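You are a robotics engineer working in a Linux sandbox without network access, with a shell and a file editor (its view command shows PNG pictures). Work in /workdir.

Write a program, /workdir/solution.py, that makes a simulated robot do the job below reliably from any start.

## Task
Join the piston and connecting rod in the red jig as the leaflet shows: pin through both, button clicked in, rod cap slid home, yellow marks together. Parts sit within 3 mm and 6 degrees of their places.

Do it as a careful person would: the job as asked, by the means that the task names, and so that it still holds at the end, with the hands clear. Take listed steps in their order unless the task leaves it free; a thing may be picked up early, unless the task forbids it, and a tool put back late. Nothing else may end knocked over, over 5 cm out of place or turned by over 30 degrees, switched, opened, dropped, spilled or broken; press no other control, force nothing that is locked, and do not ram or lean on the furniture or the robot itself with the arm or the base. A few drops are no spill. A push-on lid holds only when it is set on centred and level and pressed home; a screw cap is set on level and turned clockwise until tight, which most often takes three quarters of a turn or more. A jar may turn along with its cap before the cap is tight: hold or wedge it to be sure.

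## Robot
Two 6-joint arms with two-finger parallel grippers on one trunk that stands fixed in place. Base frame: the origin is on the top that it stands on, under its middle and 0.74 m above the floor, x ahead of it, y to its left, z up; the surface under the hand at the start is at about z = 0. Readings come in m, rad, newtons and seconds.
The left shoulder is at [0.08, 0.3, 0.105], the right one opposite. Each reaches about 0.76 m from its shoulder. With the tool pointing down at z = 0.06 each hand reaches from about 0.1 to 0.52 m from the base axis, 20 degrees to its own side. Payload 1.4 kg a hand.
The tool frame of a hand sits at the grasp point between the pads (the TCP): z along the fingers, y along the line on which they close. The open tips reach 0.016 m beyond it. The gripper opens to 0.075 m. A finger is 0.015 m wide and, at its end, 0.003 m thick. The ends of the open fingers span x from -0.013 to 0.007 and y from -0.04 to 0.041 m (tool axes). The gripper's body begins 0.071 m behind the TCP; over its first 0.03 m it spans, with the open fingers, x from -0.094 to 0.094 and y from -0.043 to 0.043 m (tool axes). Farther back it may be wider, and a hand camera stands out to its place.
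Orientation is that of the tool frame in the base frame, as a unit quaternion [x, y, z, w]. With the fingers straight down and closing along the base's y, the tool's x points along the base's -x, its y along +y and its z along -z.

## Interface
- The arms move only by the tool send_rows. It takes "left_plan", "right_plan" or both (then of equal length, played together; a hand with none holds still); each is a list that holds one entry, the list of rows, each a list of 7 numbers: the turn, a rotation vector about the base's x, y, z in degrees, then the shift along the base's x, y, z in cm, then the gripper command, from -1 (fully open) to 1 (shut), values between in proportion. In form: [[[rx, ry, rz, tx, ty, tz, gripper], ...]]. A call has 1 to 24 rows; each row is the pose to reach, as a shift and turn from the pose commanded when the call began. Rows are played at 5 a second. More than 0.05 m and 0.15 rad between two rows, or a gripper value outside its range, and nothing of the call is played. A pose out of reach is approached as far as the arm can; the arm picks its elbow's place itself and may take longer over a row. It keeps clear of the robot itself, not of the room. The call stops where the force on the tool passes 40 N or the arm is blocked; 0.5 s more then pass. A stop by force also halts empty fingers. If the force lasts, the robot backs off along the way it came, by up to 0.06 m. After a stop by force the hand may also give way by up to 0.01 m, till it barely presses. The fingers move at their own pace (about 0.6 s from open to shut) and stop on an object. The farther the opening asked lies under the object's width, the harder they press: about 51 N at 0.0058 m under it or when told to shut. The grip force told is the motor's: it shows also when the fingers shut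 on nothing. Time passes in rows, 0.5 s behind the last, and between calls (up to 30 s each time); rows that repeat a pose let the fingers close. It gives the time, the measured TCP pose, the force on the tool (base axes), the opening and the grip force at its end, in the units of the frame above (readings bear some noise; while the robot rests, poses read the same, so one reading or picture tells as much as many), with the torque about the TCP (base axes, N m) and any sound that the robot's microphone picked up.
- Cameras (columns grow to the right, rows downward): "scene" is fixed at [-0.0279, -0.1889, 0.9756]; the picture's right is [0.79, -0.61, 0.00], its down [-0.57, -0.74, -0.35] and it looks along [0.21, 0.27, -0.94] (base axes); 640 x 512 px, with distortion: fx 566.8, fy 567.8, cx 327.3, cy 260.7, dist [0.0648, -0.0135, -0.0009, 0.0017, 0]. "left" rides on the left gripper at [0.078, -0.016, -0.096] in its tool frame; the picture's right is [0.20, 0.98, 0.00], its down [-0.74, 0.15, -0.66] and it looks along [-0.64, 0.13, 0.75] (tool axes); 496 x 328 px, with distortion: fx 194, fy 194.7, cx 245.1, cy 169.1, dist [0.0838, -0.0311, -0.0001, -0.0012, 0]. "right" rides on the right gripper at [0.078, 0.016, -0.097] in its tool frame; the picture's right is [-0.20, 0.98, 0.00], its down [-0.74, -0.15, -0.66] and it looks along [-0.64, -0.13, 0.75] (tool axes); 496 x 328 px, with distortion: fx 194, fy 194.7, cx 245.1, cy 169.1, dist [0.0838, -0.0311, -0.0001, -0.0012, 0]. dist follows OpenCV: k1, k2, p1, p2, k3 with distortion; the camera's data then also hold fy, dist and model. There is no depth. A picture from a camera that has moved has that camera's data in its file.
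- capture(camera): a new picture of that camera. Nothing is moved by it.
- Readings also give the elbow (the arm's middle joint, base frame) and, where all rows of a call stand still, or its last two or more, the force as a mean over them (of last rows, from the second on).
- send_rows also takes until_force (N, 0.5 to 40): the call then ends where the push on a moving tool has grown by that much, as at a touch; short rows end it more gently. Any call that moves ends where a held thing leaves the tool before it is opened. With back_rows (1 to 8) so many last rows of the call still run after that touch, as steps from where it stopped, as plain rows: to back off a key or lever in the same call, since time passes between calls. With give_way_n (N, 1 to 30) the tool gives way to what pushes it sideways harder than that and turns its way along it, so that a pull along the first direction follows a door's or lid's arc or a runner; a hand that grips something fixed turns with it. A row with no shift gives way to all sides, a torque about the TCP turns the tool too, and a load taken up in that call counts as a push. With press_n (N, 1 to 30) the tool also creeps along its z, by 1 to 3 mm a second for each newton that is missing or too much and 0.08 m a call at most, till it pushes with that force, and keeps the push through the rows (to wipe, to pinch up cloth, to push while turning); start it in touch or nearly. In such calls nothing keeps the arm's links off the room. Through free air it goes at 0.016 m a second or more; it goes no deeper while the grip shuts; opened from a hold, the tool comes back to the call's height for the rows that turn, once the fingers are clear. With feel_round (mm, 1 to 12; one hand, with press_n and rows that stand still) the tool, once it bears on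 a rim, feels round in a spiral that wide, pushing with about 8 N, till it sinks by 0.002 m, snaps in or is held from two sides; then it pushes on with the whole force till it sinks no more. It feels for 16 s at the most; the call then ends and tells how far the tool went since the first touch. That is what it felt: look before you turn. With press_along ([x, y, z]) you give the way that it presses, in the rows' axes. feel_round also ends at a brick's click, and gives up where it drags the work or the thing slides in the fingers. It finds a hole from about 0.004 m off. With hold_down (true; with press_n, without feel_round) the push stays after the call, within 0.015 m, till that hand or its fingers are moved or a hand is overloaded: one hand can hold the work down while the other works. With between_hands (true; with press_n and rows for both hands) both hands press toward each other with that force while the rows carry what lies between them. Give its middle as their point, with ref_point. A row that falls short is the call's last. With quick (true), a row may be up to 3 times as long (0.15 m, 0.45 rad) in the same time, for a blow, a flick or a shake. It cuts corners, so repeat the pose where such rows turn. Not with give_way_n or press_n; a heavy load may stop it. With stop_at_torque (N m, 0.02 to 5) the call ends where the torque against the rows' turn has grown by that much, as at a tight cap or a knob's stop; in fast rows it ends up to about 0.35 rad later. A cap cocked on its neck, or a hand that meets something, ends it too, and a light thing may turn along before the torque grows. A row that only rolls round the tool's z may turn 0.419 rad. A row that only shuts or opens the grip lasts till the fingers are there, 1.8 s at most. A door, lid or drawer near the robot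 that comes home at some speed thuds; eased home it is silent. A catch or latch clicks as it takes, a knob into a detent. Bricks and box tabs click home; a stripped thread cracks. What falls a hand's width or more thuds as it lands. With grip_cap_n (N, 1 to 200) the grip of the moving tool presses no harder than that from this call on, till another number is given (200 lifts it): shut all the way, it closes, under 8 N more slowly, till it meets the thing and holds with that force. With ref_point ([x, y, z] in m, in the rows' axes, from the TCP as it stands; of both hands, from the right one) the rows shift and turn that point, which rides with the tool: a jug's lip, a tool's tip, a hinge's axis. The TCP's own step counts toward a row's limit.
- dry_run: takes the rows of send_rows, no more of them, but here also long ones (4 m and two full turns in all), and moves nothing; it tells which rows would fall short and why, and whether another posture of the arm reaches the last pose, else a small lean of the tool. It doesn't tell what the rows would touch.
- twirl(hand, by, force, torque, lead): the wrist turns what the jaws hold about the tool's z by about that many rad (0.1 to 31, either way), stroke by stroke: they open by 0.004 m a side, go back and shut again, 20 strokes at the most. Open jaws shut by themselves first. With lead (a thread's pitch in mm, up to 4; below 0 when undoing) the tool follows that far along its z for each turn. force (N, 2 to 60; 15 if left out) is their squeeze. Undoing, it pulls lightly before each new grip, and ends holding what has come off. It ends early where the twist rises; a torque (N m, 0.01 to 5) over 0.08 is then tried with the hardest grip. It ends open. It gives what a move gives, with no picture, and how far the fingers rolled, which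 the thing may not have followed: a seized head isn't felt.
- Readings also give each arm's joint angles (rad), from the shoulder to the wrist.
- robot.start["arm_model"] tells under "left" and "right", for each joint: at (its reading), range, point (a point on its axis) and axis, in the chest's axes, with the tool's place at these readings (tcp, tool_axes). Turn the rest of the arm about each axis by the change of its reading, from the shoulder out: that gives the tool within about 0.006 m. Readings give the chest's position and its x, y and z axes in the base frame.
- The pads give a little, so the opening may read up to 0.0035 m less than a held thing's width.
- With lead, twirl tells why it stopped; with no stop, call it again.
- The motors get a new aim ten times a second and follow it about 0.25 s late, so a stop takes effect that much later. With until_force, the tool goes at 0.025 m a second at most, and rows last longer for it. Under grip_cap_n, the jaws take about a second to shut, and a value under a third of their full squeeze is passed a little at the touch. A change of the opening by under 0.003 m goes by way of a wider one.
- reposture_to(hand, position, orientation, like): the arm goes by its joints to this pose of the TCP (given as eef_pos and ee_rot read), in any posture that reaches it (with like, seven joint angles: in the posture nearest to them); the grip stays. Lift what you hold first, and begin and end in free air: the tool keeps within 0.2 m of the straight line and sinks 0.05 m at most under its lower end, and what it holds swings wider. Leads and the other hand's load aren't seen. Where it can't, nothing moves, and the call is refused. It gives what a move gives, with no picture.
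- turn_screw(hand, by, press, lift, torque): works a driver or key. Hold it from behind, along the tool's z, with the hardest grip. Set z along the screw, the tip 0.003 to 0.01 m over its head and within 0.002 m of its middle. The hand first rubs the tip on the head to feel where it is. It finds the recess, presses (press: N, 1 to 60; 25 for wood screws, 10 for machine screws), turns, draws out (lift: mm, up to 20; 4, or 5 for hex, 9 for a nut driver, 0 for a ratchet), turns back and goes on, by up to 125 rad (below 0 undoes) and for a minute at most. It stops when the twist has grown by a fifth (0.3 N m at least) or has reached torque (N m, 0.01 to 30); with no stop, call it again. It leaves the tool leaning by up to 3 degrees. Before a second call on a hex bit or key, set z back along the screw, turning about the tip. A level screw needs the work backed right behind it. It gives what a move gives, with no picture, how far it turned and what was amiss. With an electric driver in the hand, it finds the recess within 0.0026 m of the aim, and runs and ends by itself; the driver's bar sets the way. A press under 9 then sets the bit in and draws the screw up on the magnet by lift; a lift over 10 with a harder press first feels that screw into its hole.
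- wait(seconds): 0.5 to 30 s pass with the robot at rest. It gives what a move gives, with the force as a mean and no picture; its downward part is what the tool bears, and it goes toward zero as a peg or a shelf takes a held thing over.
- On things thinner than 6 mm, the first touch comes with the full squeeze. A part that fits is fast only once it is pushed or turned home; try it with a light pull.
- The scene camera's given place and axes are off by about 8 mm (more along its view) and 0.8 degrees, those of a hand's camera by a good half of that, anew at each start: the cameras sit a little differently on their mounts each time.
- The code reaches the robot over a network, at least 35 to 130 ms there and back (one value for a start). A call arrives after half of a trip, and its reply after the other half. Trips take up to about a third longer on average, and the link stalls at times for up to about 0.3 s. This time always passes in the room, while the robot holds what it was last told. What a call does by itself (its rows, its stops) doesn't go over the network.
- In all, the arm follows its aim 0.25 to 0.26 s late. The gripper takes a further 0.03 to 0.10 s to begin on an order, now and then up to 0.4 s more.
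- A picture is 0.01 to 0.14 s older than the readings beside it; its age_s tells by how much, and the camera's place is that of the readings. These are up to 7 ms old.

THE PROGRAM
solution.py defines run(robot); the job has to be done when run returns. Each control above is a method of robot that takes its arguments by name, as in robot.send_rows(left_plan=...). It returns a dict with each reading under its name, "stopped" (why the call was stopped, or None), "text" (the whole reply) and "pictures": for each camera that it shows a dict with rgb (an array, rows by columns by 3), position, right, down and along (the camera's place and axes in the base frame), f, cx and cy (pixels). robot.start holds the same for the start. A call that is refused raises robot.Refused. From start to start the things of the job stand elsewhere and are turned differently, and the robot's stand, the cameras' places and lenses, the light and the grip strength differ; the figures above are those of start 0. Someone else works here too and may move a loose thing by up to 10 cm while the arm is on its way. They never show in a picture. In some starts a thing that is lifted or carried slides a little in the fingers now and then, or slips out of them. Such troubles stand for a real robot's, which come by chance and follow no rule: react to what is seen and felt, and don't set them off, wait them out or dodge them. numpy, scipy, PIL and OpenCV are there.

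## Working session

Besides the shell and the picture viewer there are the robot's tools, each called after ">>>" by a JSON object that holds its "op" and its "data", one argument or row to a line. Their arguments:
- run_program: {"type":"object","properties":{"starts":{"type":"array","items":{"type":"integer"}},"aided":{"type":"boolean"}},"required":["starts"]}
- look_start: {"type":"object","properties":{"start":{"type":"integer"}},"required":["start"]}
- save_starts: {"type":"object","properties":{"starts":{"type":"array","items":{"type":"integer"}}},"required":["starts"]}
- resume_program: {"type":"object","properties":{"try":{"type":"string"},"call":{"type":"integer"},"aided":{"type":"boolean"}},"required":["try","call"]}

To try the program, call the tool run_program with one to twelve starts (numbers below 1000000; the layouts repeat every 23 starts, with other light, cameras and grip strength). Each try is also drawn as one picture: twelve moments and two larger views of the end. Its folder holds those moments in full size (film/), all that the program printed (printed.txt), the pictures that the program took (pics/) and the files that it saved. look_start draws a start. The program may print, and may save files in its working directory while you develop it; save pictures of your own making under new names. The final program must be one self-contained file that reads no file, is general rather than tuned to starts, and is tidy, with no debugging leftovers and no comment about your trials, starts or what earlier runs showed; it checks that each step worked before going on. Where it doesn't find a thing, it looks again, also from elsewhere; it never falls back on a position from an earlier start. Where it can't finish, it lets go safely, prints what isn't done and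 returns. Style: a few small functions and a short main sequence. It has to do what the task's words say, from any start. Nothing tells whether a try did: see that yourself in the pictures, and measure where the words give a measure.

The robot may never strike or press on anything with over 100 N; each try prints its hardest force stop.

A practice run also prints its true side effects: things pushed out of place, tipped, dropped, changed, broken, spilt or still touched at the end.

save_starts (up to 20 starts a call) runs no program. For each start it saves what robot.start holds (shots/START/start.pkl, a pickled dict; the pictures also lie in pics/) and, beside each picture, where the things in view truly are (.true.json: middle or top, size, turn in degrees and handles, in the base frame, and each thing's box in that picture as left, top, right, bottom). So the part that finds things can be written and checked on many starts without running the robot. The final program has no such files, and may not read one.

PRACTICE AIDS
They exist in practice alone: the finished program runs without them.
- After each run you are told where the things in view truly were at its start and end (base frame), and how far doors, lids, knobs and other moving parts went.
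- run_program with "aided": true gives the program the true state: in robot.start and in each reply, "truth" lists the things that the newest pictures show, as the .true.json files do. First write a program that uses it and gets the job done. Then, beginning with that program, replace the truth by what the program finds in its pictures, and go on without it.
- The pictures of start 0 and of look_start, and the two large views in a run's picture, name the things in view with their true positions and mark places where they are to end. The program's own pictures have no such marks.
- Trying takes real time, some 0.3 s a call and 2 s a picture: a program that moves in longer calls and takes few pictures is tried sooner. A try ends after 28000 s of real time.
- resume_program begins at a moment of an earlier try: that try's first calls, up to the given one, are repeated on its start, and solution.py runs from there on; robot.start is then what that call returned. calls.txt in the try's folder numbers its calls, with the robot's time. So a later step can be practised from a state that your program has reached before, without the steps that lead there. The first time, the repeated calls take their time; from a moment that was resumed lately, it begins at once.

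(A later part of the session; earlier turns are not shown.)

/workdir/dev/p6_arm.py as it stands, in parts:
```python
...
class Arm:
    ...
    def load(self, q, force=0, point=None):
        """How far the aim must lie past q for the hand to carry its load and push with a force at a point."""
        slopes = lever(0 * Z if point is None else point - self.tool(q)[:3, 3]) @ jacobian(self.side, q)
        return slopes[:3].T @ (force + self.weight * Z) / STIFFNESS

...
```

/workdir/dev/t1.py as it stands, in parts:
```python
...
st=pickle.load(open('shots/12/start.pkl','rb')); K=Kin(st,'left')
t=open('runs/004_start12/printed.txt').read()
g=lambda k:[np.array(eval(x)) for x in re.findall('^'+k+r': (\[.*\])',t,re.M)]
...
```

View /workdir/runs/032_start320/film.png

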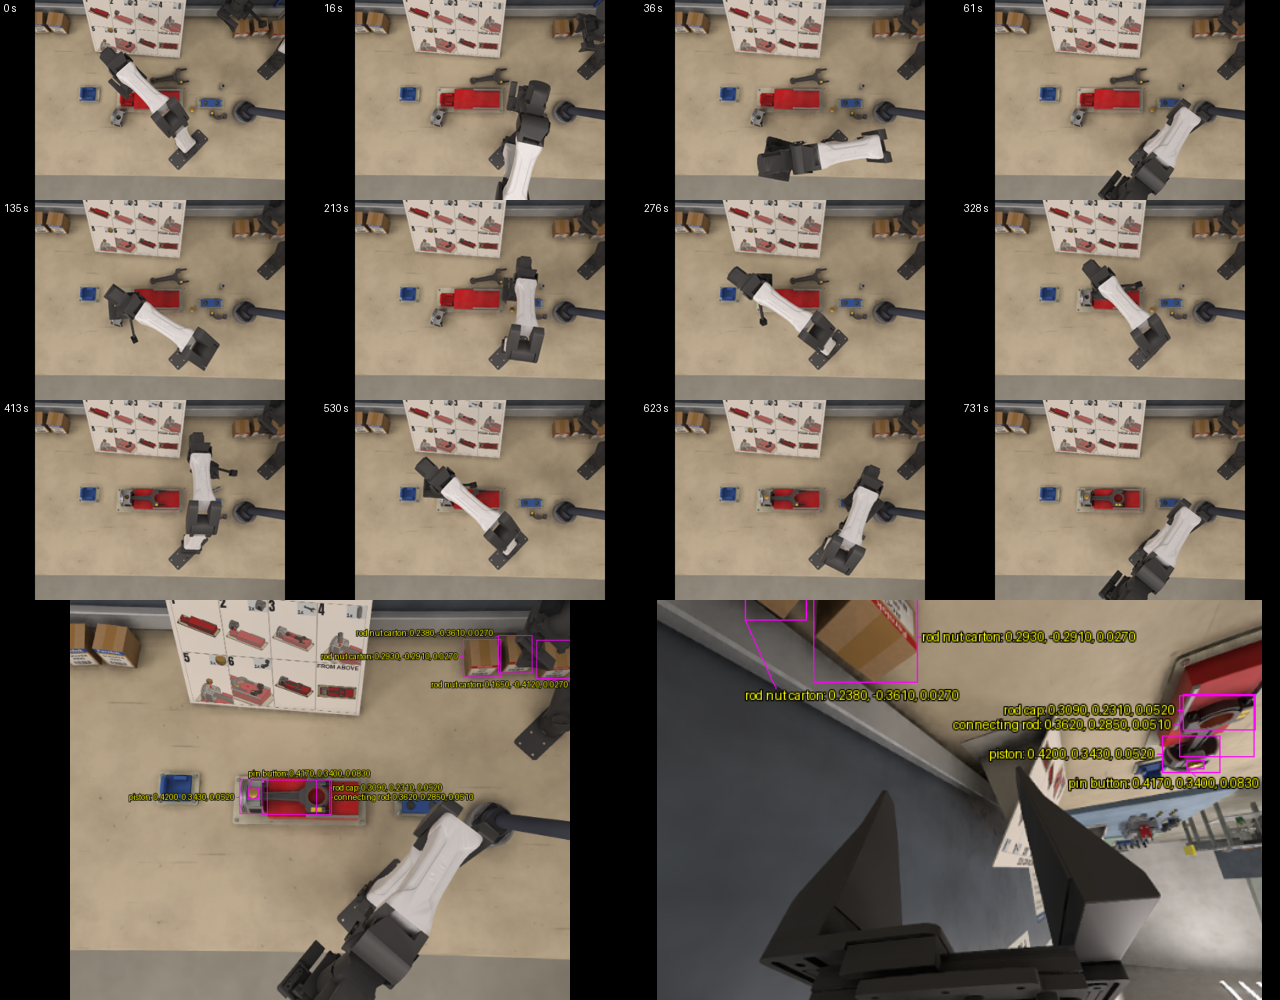

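```bash
cd /workdir; cat > /tmp/bore.py <<'E'
import glob, json, cv2, numpy as np
from PIL import Image, ImageDraw
B={300:(.255,.136),301:(.205,.086),302:(.255,.086),303:(.255,.236),304:(.255,.236),305:(.255,.136),306:(.255,.236),307:(.255,.136),308:(.226,-.077),309:(.255,.136),310:(.255,.086),311:(.255,.136),312:(.255,-.064),313:(.255,.136),314:(.155,.136),315:(.255,.236),316:(.255,.236),317:(.255,.136),318:(.255,.136),319:(.297,-.148),320:(.417,.34),321:(.255,.136),322:(.205,.186)}
def views(s):
    d=glob.glob(f'runs/0[23]?_start{s}')[0]; p=np.array([*B[s],.079])
    for f in sorted(glob.glob(d+'/pics/*_left.png')+glob.glob(d+'/pics/*_right.png')):
        j=json.load(open(f[:-4]+'.json')); v=p-j['position']; l=np.array([j['right'],j['down'],j['along']])@v
        if l[2]<.05: continue
        u=l[:2]/l[2]*j['f']+(j['cx'],j['cy'])
        if not(30<u[0]<466 and 10<u[1]<260): continue
        yield int(f.split('/')[-1][:3]),f,u,np.linalg.norm(v),np.degrees(np.arccos(-v[2]/np.linalg.norm(v)))
def crop(f,u,lab,h=55,n=240):
    im=Image.open(f).convert('RGB').crop((int(u[0]-h),int(u[1]-h),int(u[0]+h),int(u[1]+h))).resize((n,n),Image.LANCZOS)
    ImageDraw.Draw(im).text((3,3),lab,fill=(255,255,0)); return im
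def sheet(ims,c,out):
    n=ims[0].size[0]; S=Image.new('RGB',(c*n,-(-len(ims)//c)*n))
    for i,im in enumerate(ims): S.paste(im,(i%c*n,i//c*n))
    S.save(out)
sheet([crop(f,u,f'320 c{c}') for c,f,u,r,a in views(320) if 140<c<235 and r<.26],7,'v/bore320.png')
ims=[]
for s in B:
    V=[x for x in views(s) if x[0]>100 and .155<x[3]<.275 and abs(x[2][0]-245)<45 and abs(x[2][1]-88)<30]
    print(s,[(c,round(a)) for c,f,u,r,a in V])
E
python3 /tmp/bore.py
```

```text
300 [(105, 34), (117, 12), (121, 42), (179, 33), (233, 39), (235, 43), (244, 17), (282, 34), (292, 17)]
301 [(117, 12), (119, 38), (196, 9), (211, 36), (213, 41), (225, 22), (240, 34), (252, 17)]
302 [(155, 32), (169, 38), (171, 43), (182, 18), (196, 41), (219, 10), (224, 39), (232, 15)]
303 [(110, 29), (128, 42), (180, 35), (202, 42), (204, 47), (213, 20), (250, 38), (263, 20), (265, 36), (273, 14)]
304 [(104, 8), (107, 44), (162, 21), (202, 38), (204, 42), (212, 21), (214, 34), (225, 5), (228, 32), (243, 43), (308, 40), (318, 21), (320, 39), (328, 19)]
305 [(135, 43), (155, 6), (159, 44), (220, 22), (241, 42), (248, 41), (255, 41), (263, 42), (270, 42), (277, 42), (285, 35), (311, 37), (313, 41), (320, 41), (327, 41), (341, 19), (357, 40), (370, 25), (376, 32), (384, 20)]
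306 [(153, 51), (176, 42), (229, 22), (258, 42), (273, 25), (287, 32), (289, 38), (295, 14)]
307 [(128, 7), (131, 44), (185, 32), (199, 37), (201, 42), (208, 21), (213, 42), (222, 15), (260, 31), (271, 20)]
308 [(115, 30), (162, 35), (164, 38), (170, 38), (172, 38), (299, 22), (339, 40), (353, 9), (358, 27)]
309 [(181, 30), (235, 37), (237, 42), (245, 16), (284, 32), (293, 16)]
310 [(106, 20), (108, 43), (180, 25), (192, 37), (194, 43), (205, 21), (218, 38), (233, 9)]
311 [(107, 36), (123, 10), (126, 45), (178, 32), (198, 44), (200, 49), (211, 19), (227, 39), (242, 10), (244, 31), (251, 19)]
312 [(104, 15), (106, 45), (164, 21), (199, 31), (201, 35), (208, 17), (210, 35), (212, 43), (219, 12), (223, 33), (234, 43), (250, 34), (262, 19)]
313 [(114, 37), (128, 7), (132, 46), (192, 31), (207, 36), (209, 40), (217, 21), (220, 32), (232, 17), (246, 31), (259, 21)]
314 [(148, 9), (150, 41), (205, 25), (223, 37), (225, 42), (235, 21), (240, 34), (242, 43), (256, 42), (267, 41), (306, 32), (319, 16), (322, 37), (329, 16)]
315 [(149, 42), (164, 38), (166, 43), (173, 18), (176, 7), (197, 48), (211, 28), (213, 38), (220, 17)]
316 [(124, 14), (127, 50), (178, 21), (191, 37), (193, 42), (201, 18), (203, 35), (218, 39), (232, 12), (235, 38), (243, 20)]
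317 [(125, 35), (143, 12), (146, 40), (201, 20), (216, 44), (218, 51), (227, 25), (233, 35), (235, 43), (242, 17), (336, 33), (348, 19), (350, 38), (357, 17)]
318 [(154, 34), (173, 48), (182, 22), (198, 41), (208, 20)]
319 [(119, 6), (175, 24), (191, 46), (193, 51), (200, 29), (217, 24), (226, 20), (229, 39), (239, 20)]
320 [(144, 10), (192, 25), (206, 40), (216, 19), (218, 37), (227, 8)]
321 [(101, 40), (150, 31), (167, 46), (169, 51), (178, 23), (195, 32), (209, 31), (216, 17)]
322 [(147, 31), (162, 36), (164, 41), (172, 19), (175, 35), (177, 43), (185, 34), (187, 42), (197, 14), (212, 32), (227, 20)]
```

View /workdir/v/bore320.png

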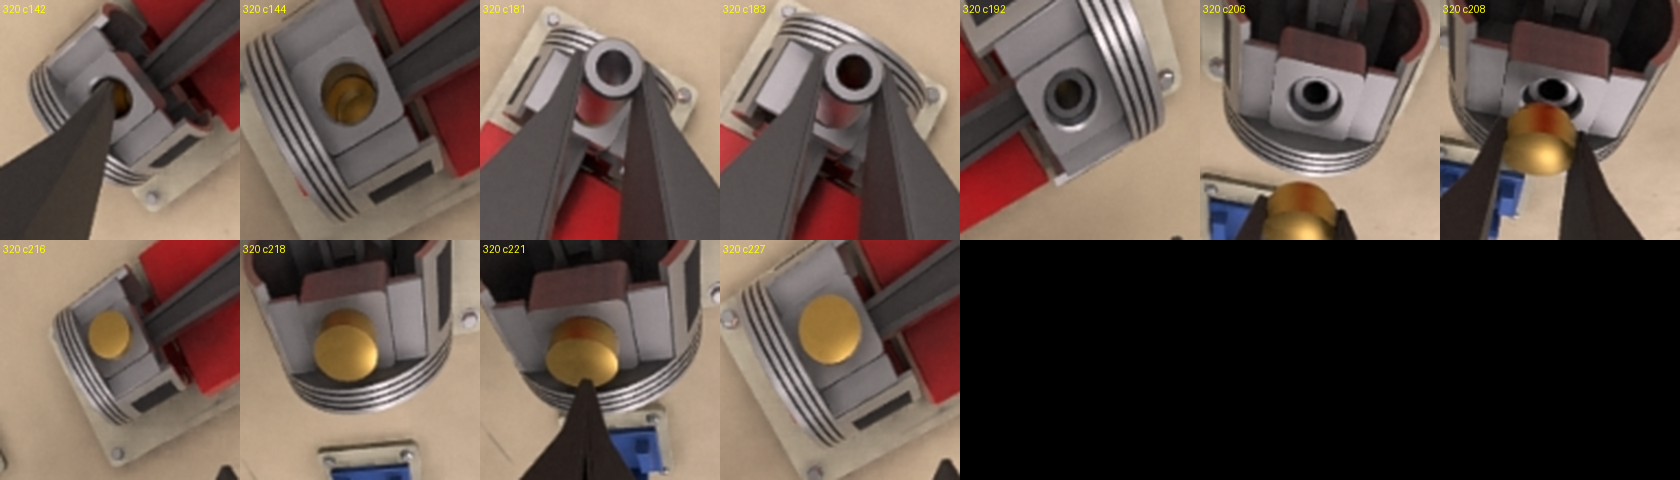

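```bash
cd /workdir; sed -i '/^sheet(\[crop/,$d' /tmp/bore.py; cat >> /tmp/bore.py <<'E'
C={300:179,301:196,302:155,303:180,304:162,305:285,306:229,307:185,308:299,309:181,310:180,311:178,312:164,313:192,314:205,315:149,316:178,317:201,318:154,319:175,320:192,321:150,322:147}
sheet([crop(f,u,f'{s} c{c}',45,230) for s in C for c,f,u,r,a in views(s) if c==C[s]],8,'v/bores.png')
E
python3 /tmp/bore.py; grep -H -E "Setback|To report|NOT" runs/029_*/printed.txt runs/03[0-2]_*/printed.txt | sed 's/runs\/...._*start//; s/\/printed.txt//' | cut -c1-110
```

```text
305:Setback: the left arm was held up: stopped in row 8 (left hand): the held thing left the tool; the command
305:To report: the piston slipped from the fingers and was dropped.
305:Setback: the pin does not go down into its place.
306:Setback: the left arm was held up: stopped in row 13 (left hand): the held thing left the tool; the comman
306:To report: the piston slipped from the fingers and was dropped.
308:Setback: the fingers missed the cap.
314:Setback: the left arm was held up: out of reach.
317:Setback: the left arm was held up: out of reach.
317:Setback: the button is not under the hand.
317:Setback: the button is not under the hand.
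320:Setback: the left arm was held up: stopped in row 8 (left hand): the held thing left the tool; the command
320:To report: the pin slipped from the fingers and was dropped.
320:Setback: the fingers missed the cap.
322:Setback: the left arm was held up: out of reach.
```

View /workdir/v/bores.png

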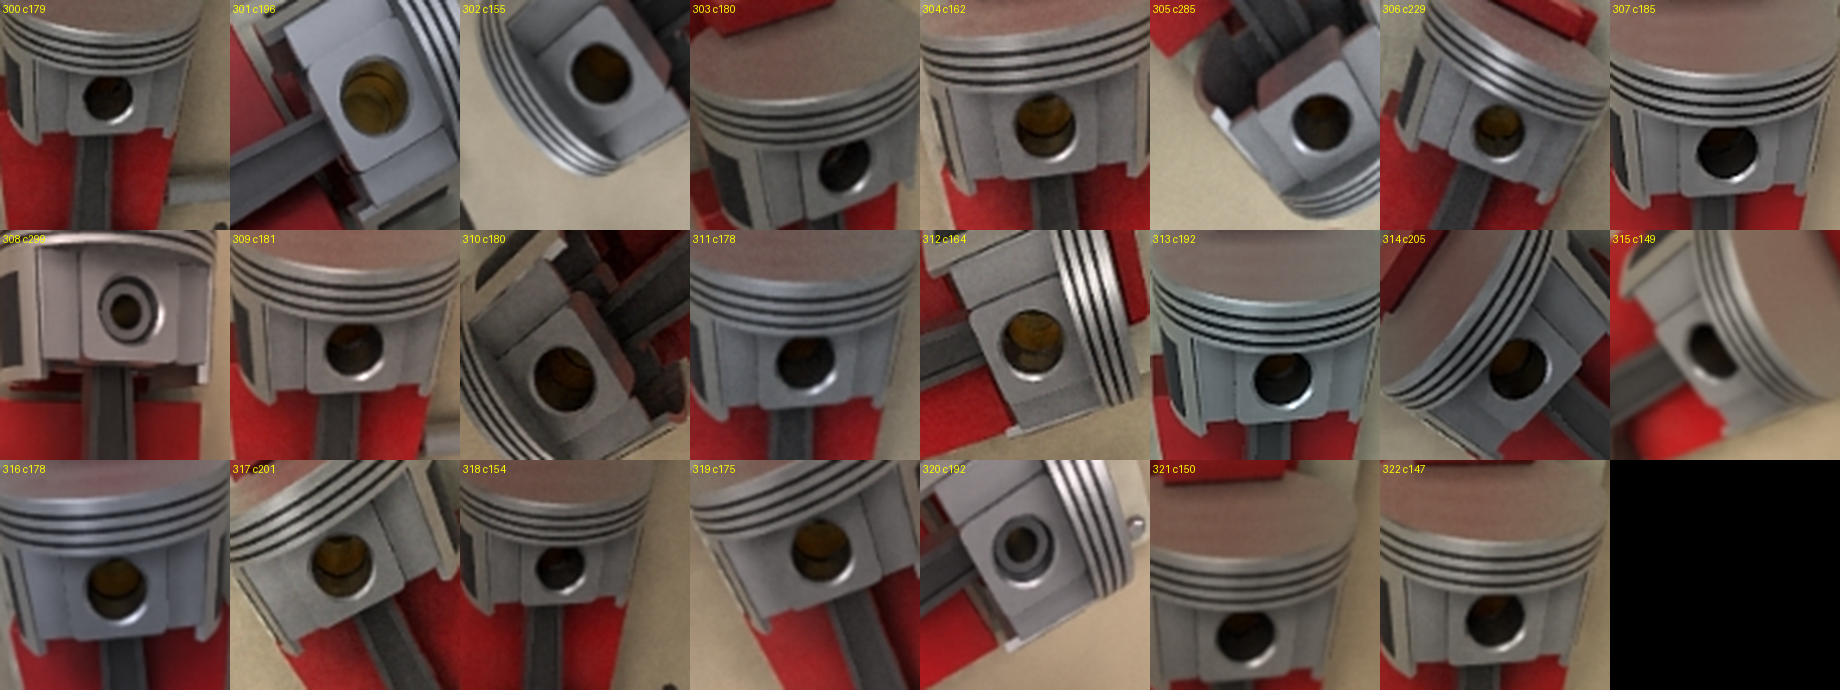

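```bash
cd /workdir; sed -i '/^C={/,$d' /tmp/bore.py; cat >> /tmp/bore.py <<'E'
C={300:[244],301:[225],302:[182],303:[213],304:[212,225],305:[341],306:[273],307:[208,222],308:[299],309:[245],310:[205],311:[211],312:[208,219],313:[217],314:[235,256],315:[173],316:[201],317:[227,242],318:[182],319:[200],320:[192],321:[178],322:[172,197]}
sheet([crop(f,u,f'{s} c{c}',45,230) for s in C for c,f,u,r,a in views(s) if c in C[s]],8,'v/bores2.png')
E
python3 /tmp/bore.py
```

```text
(no output)
```

View /workdir/v/bores2.png

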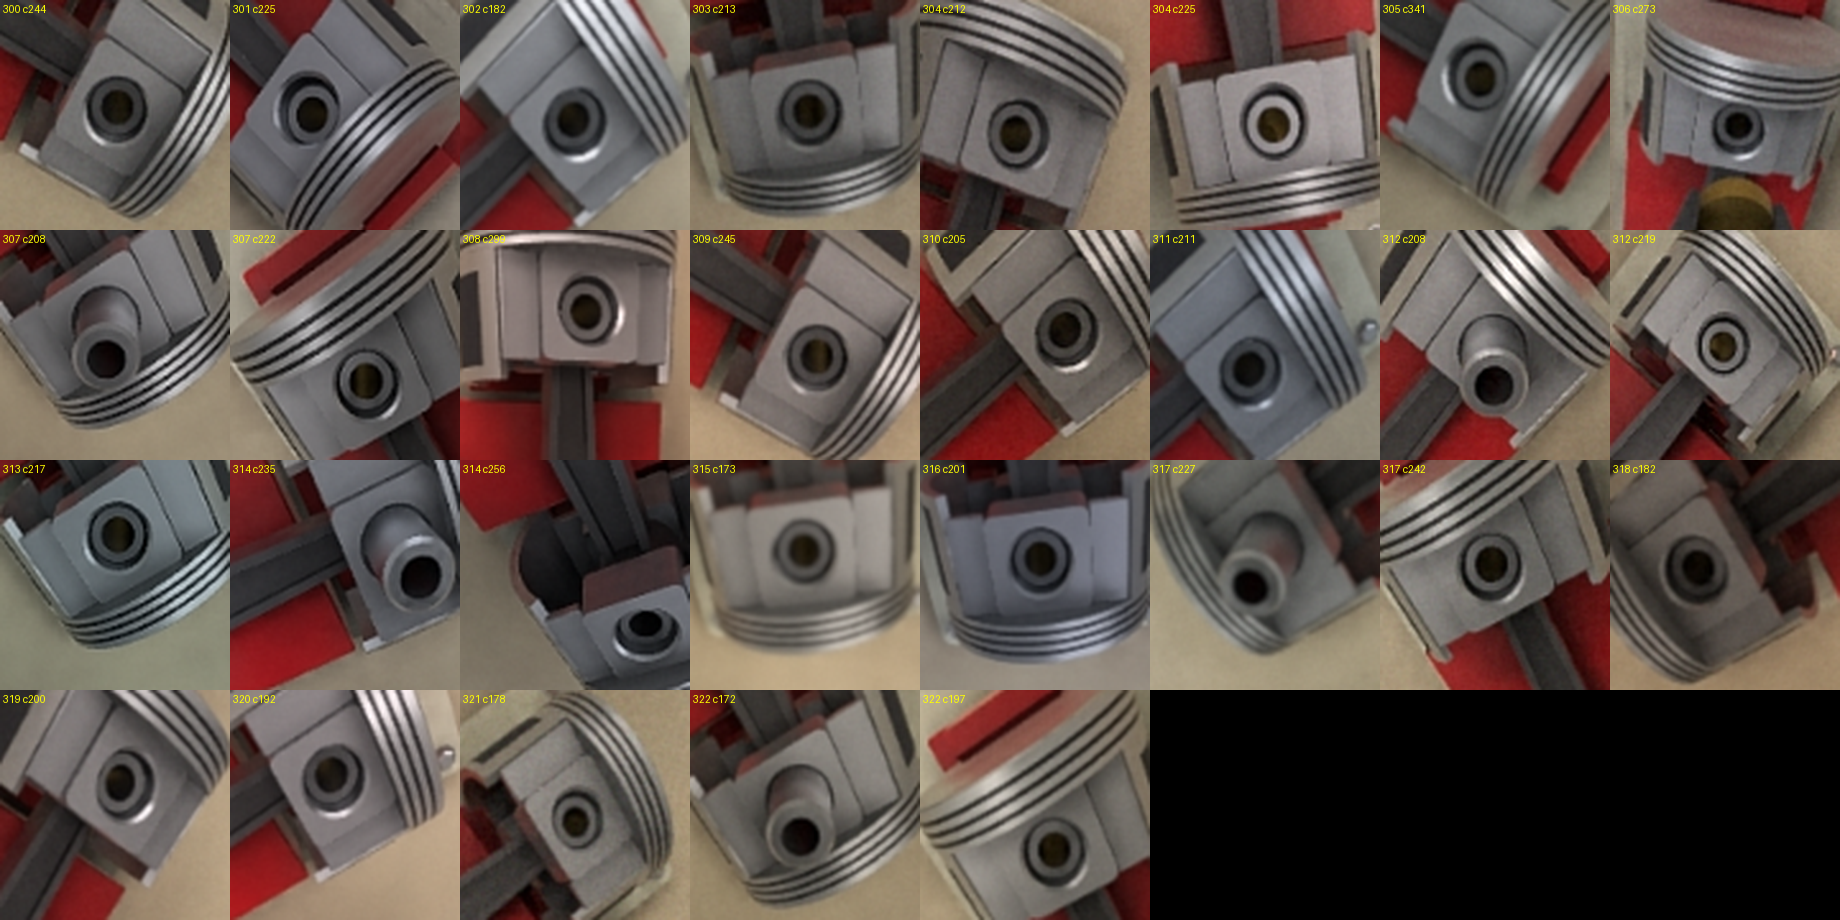

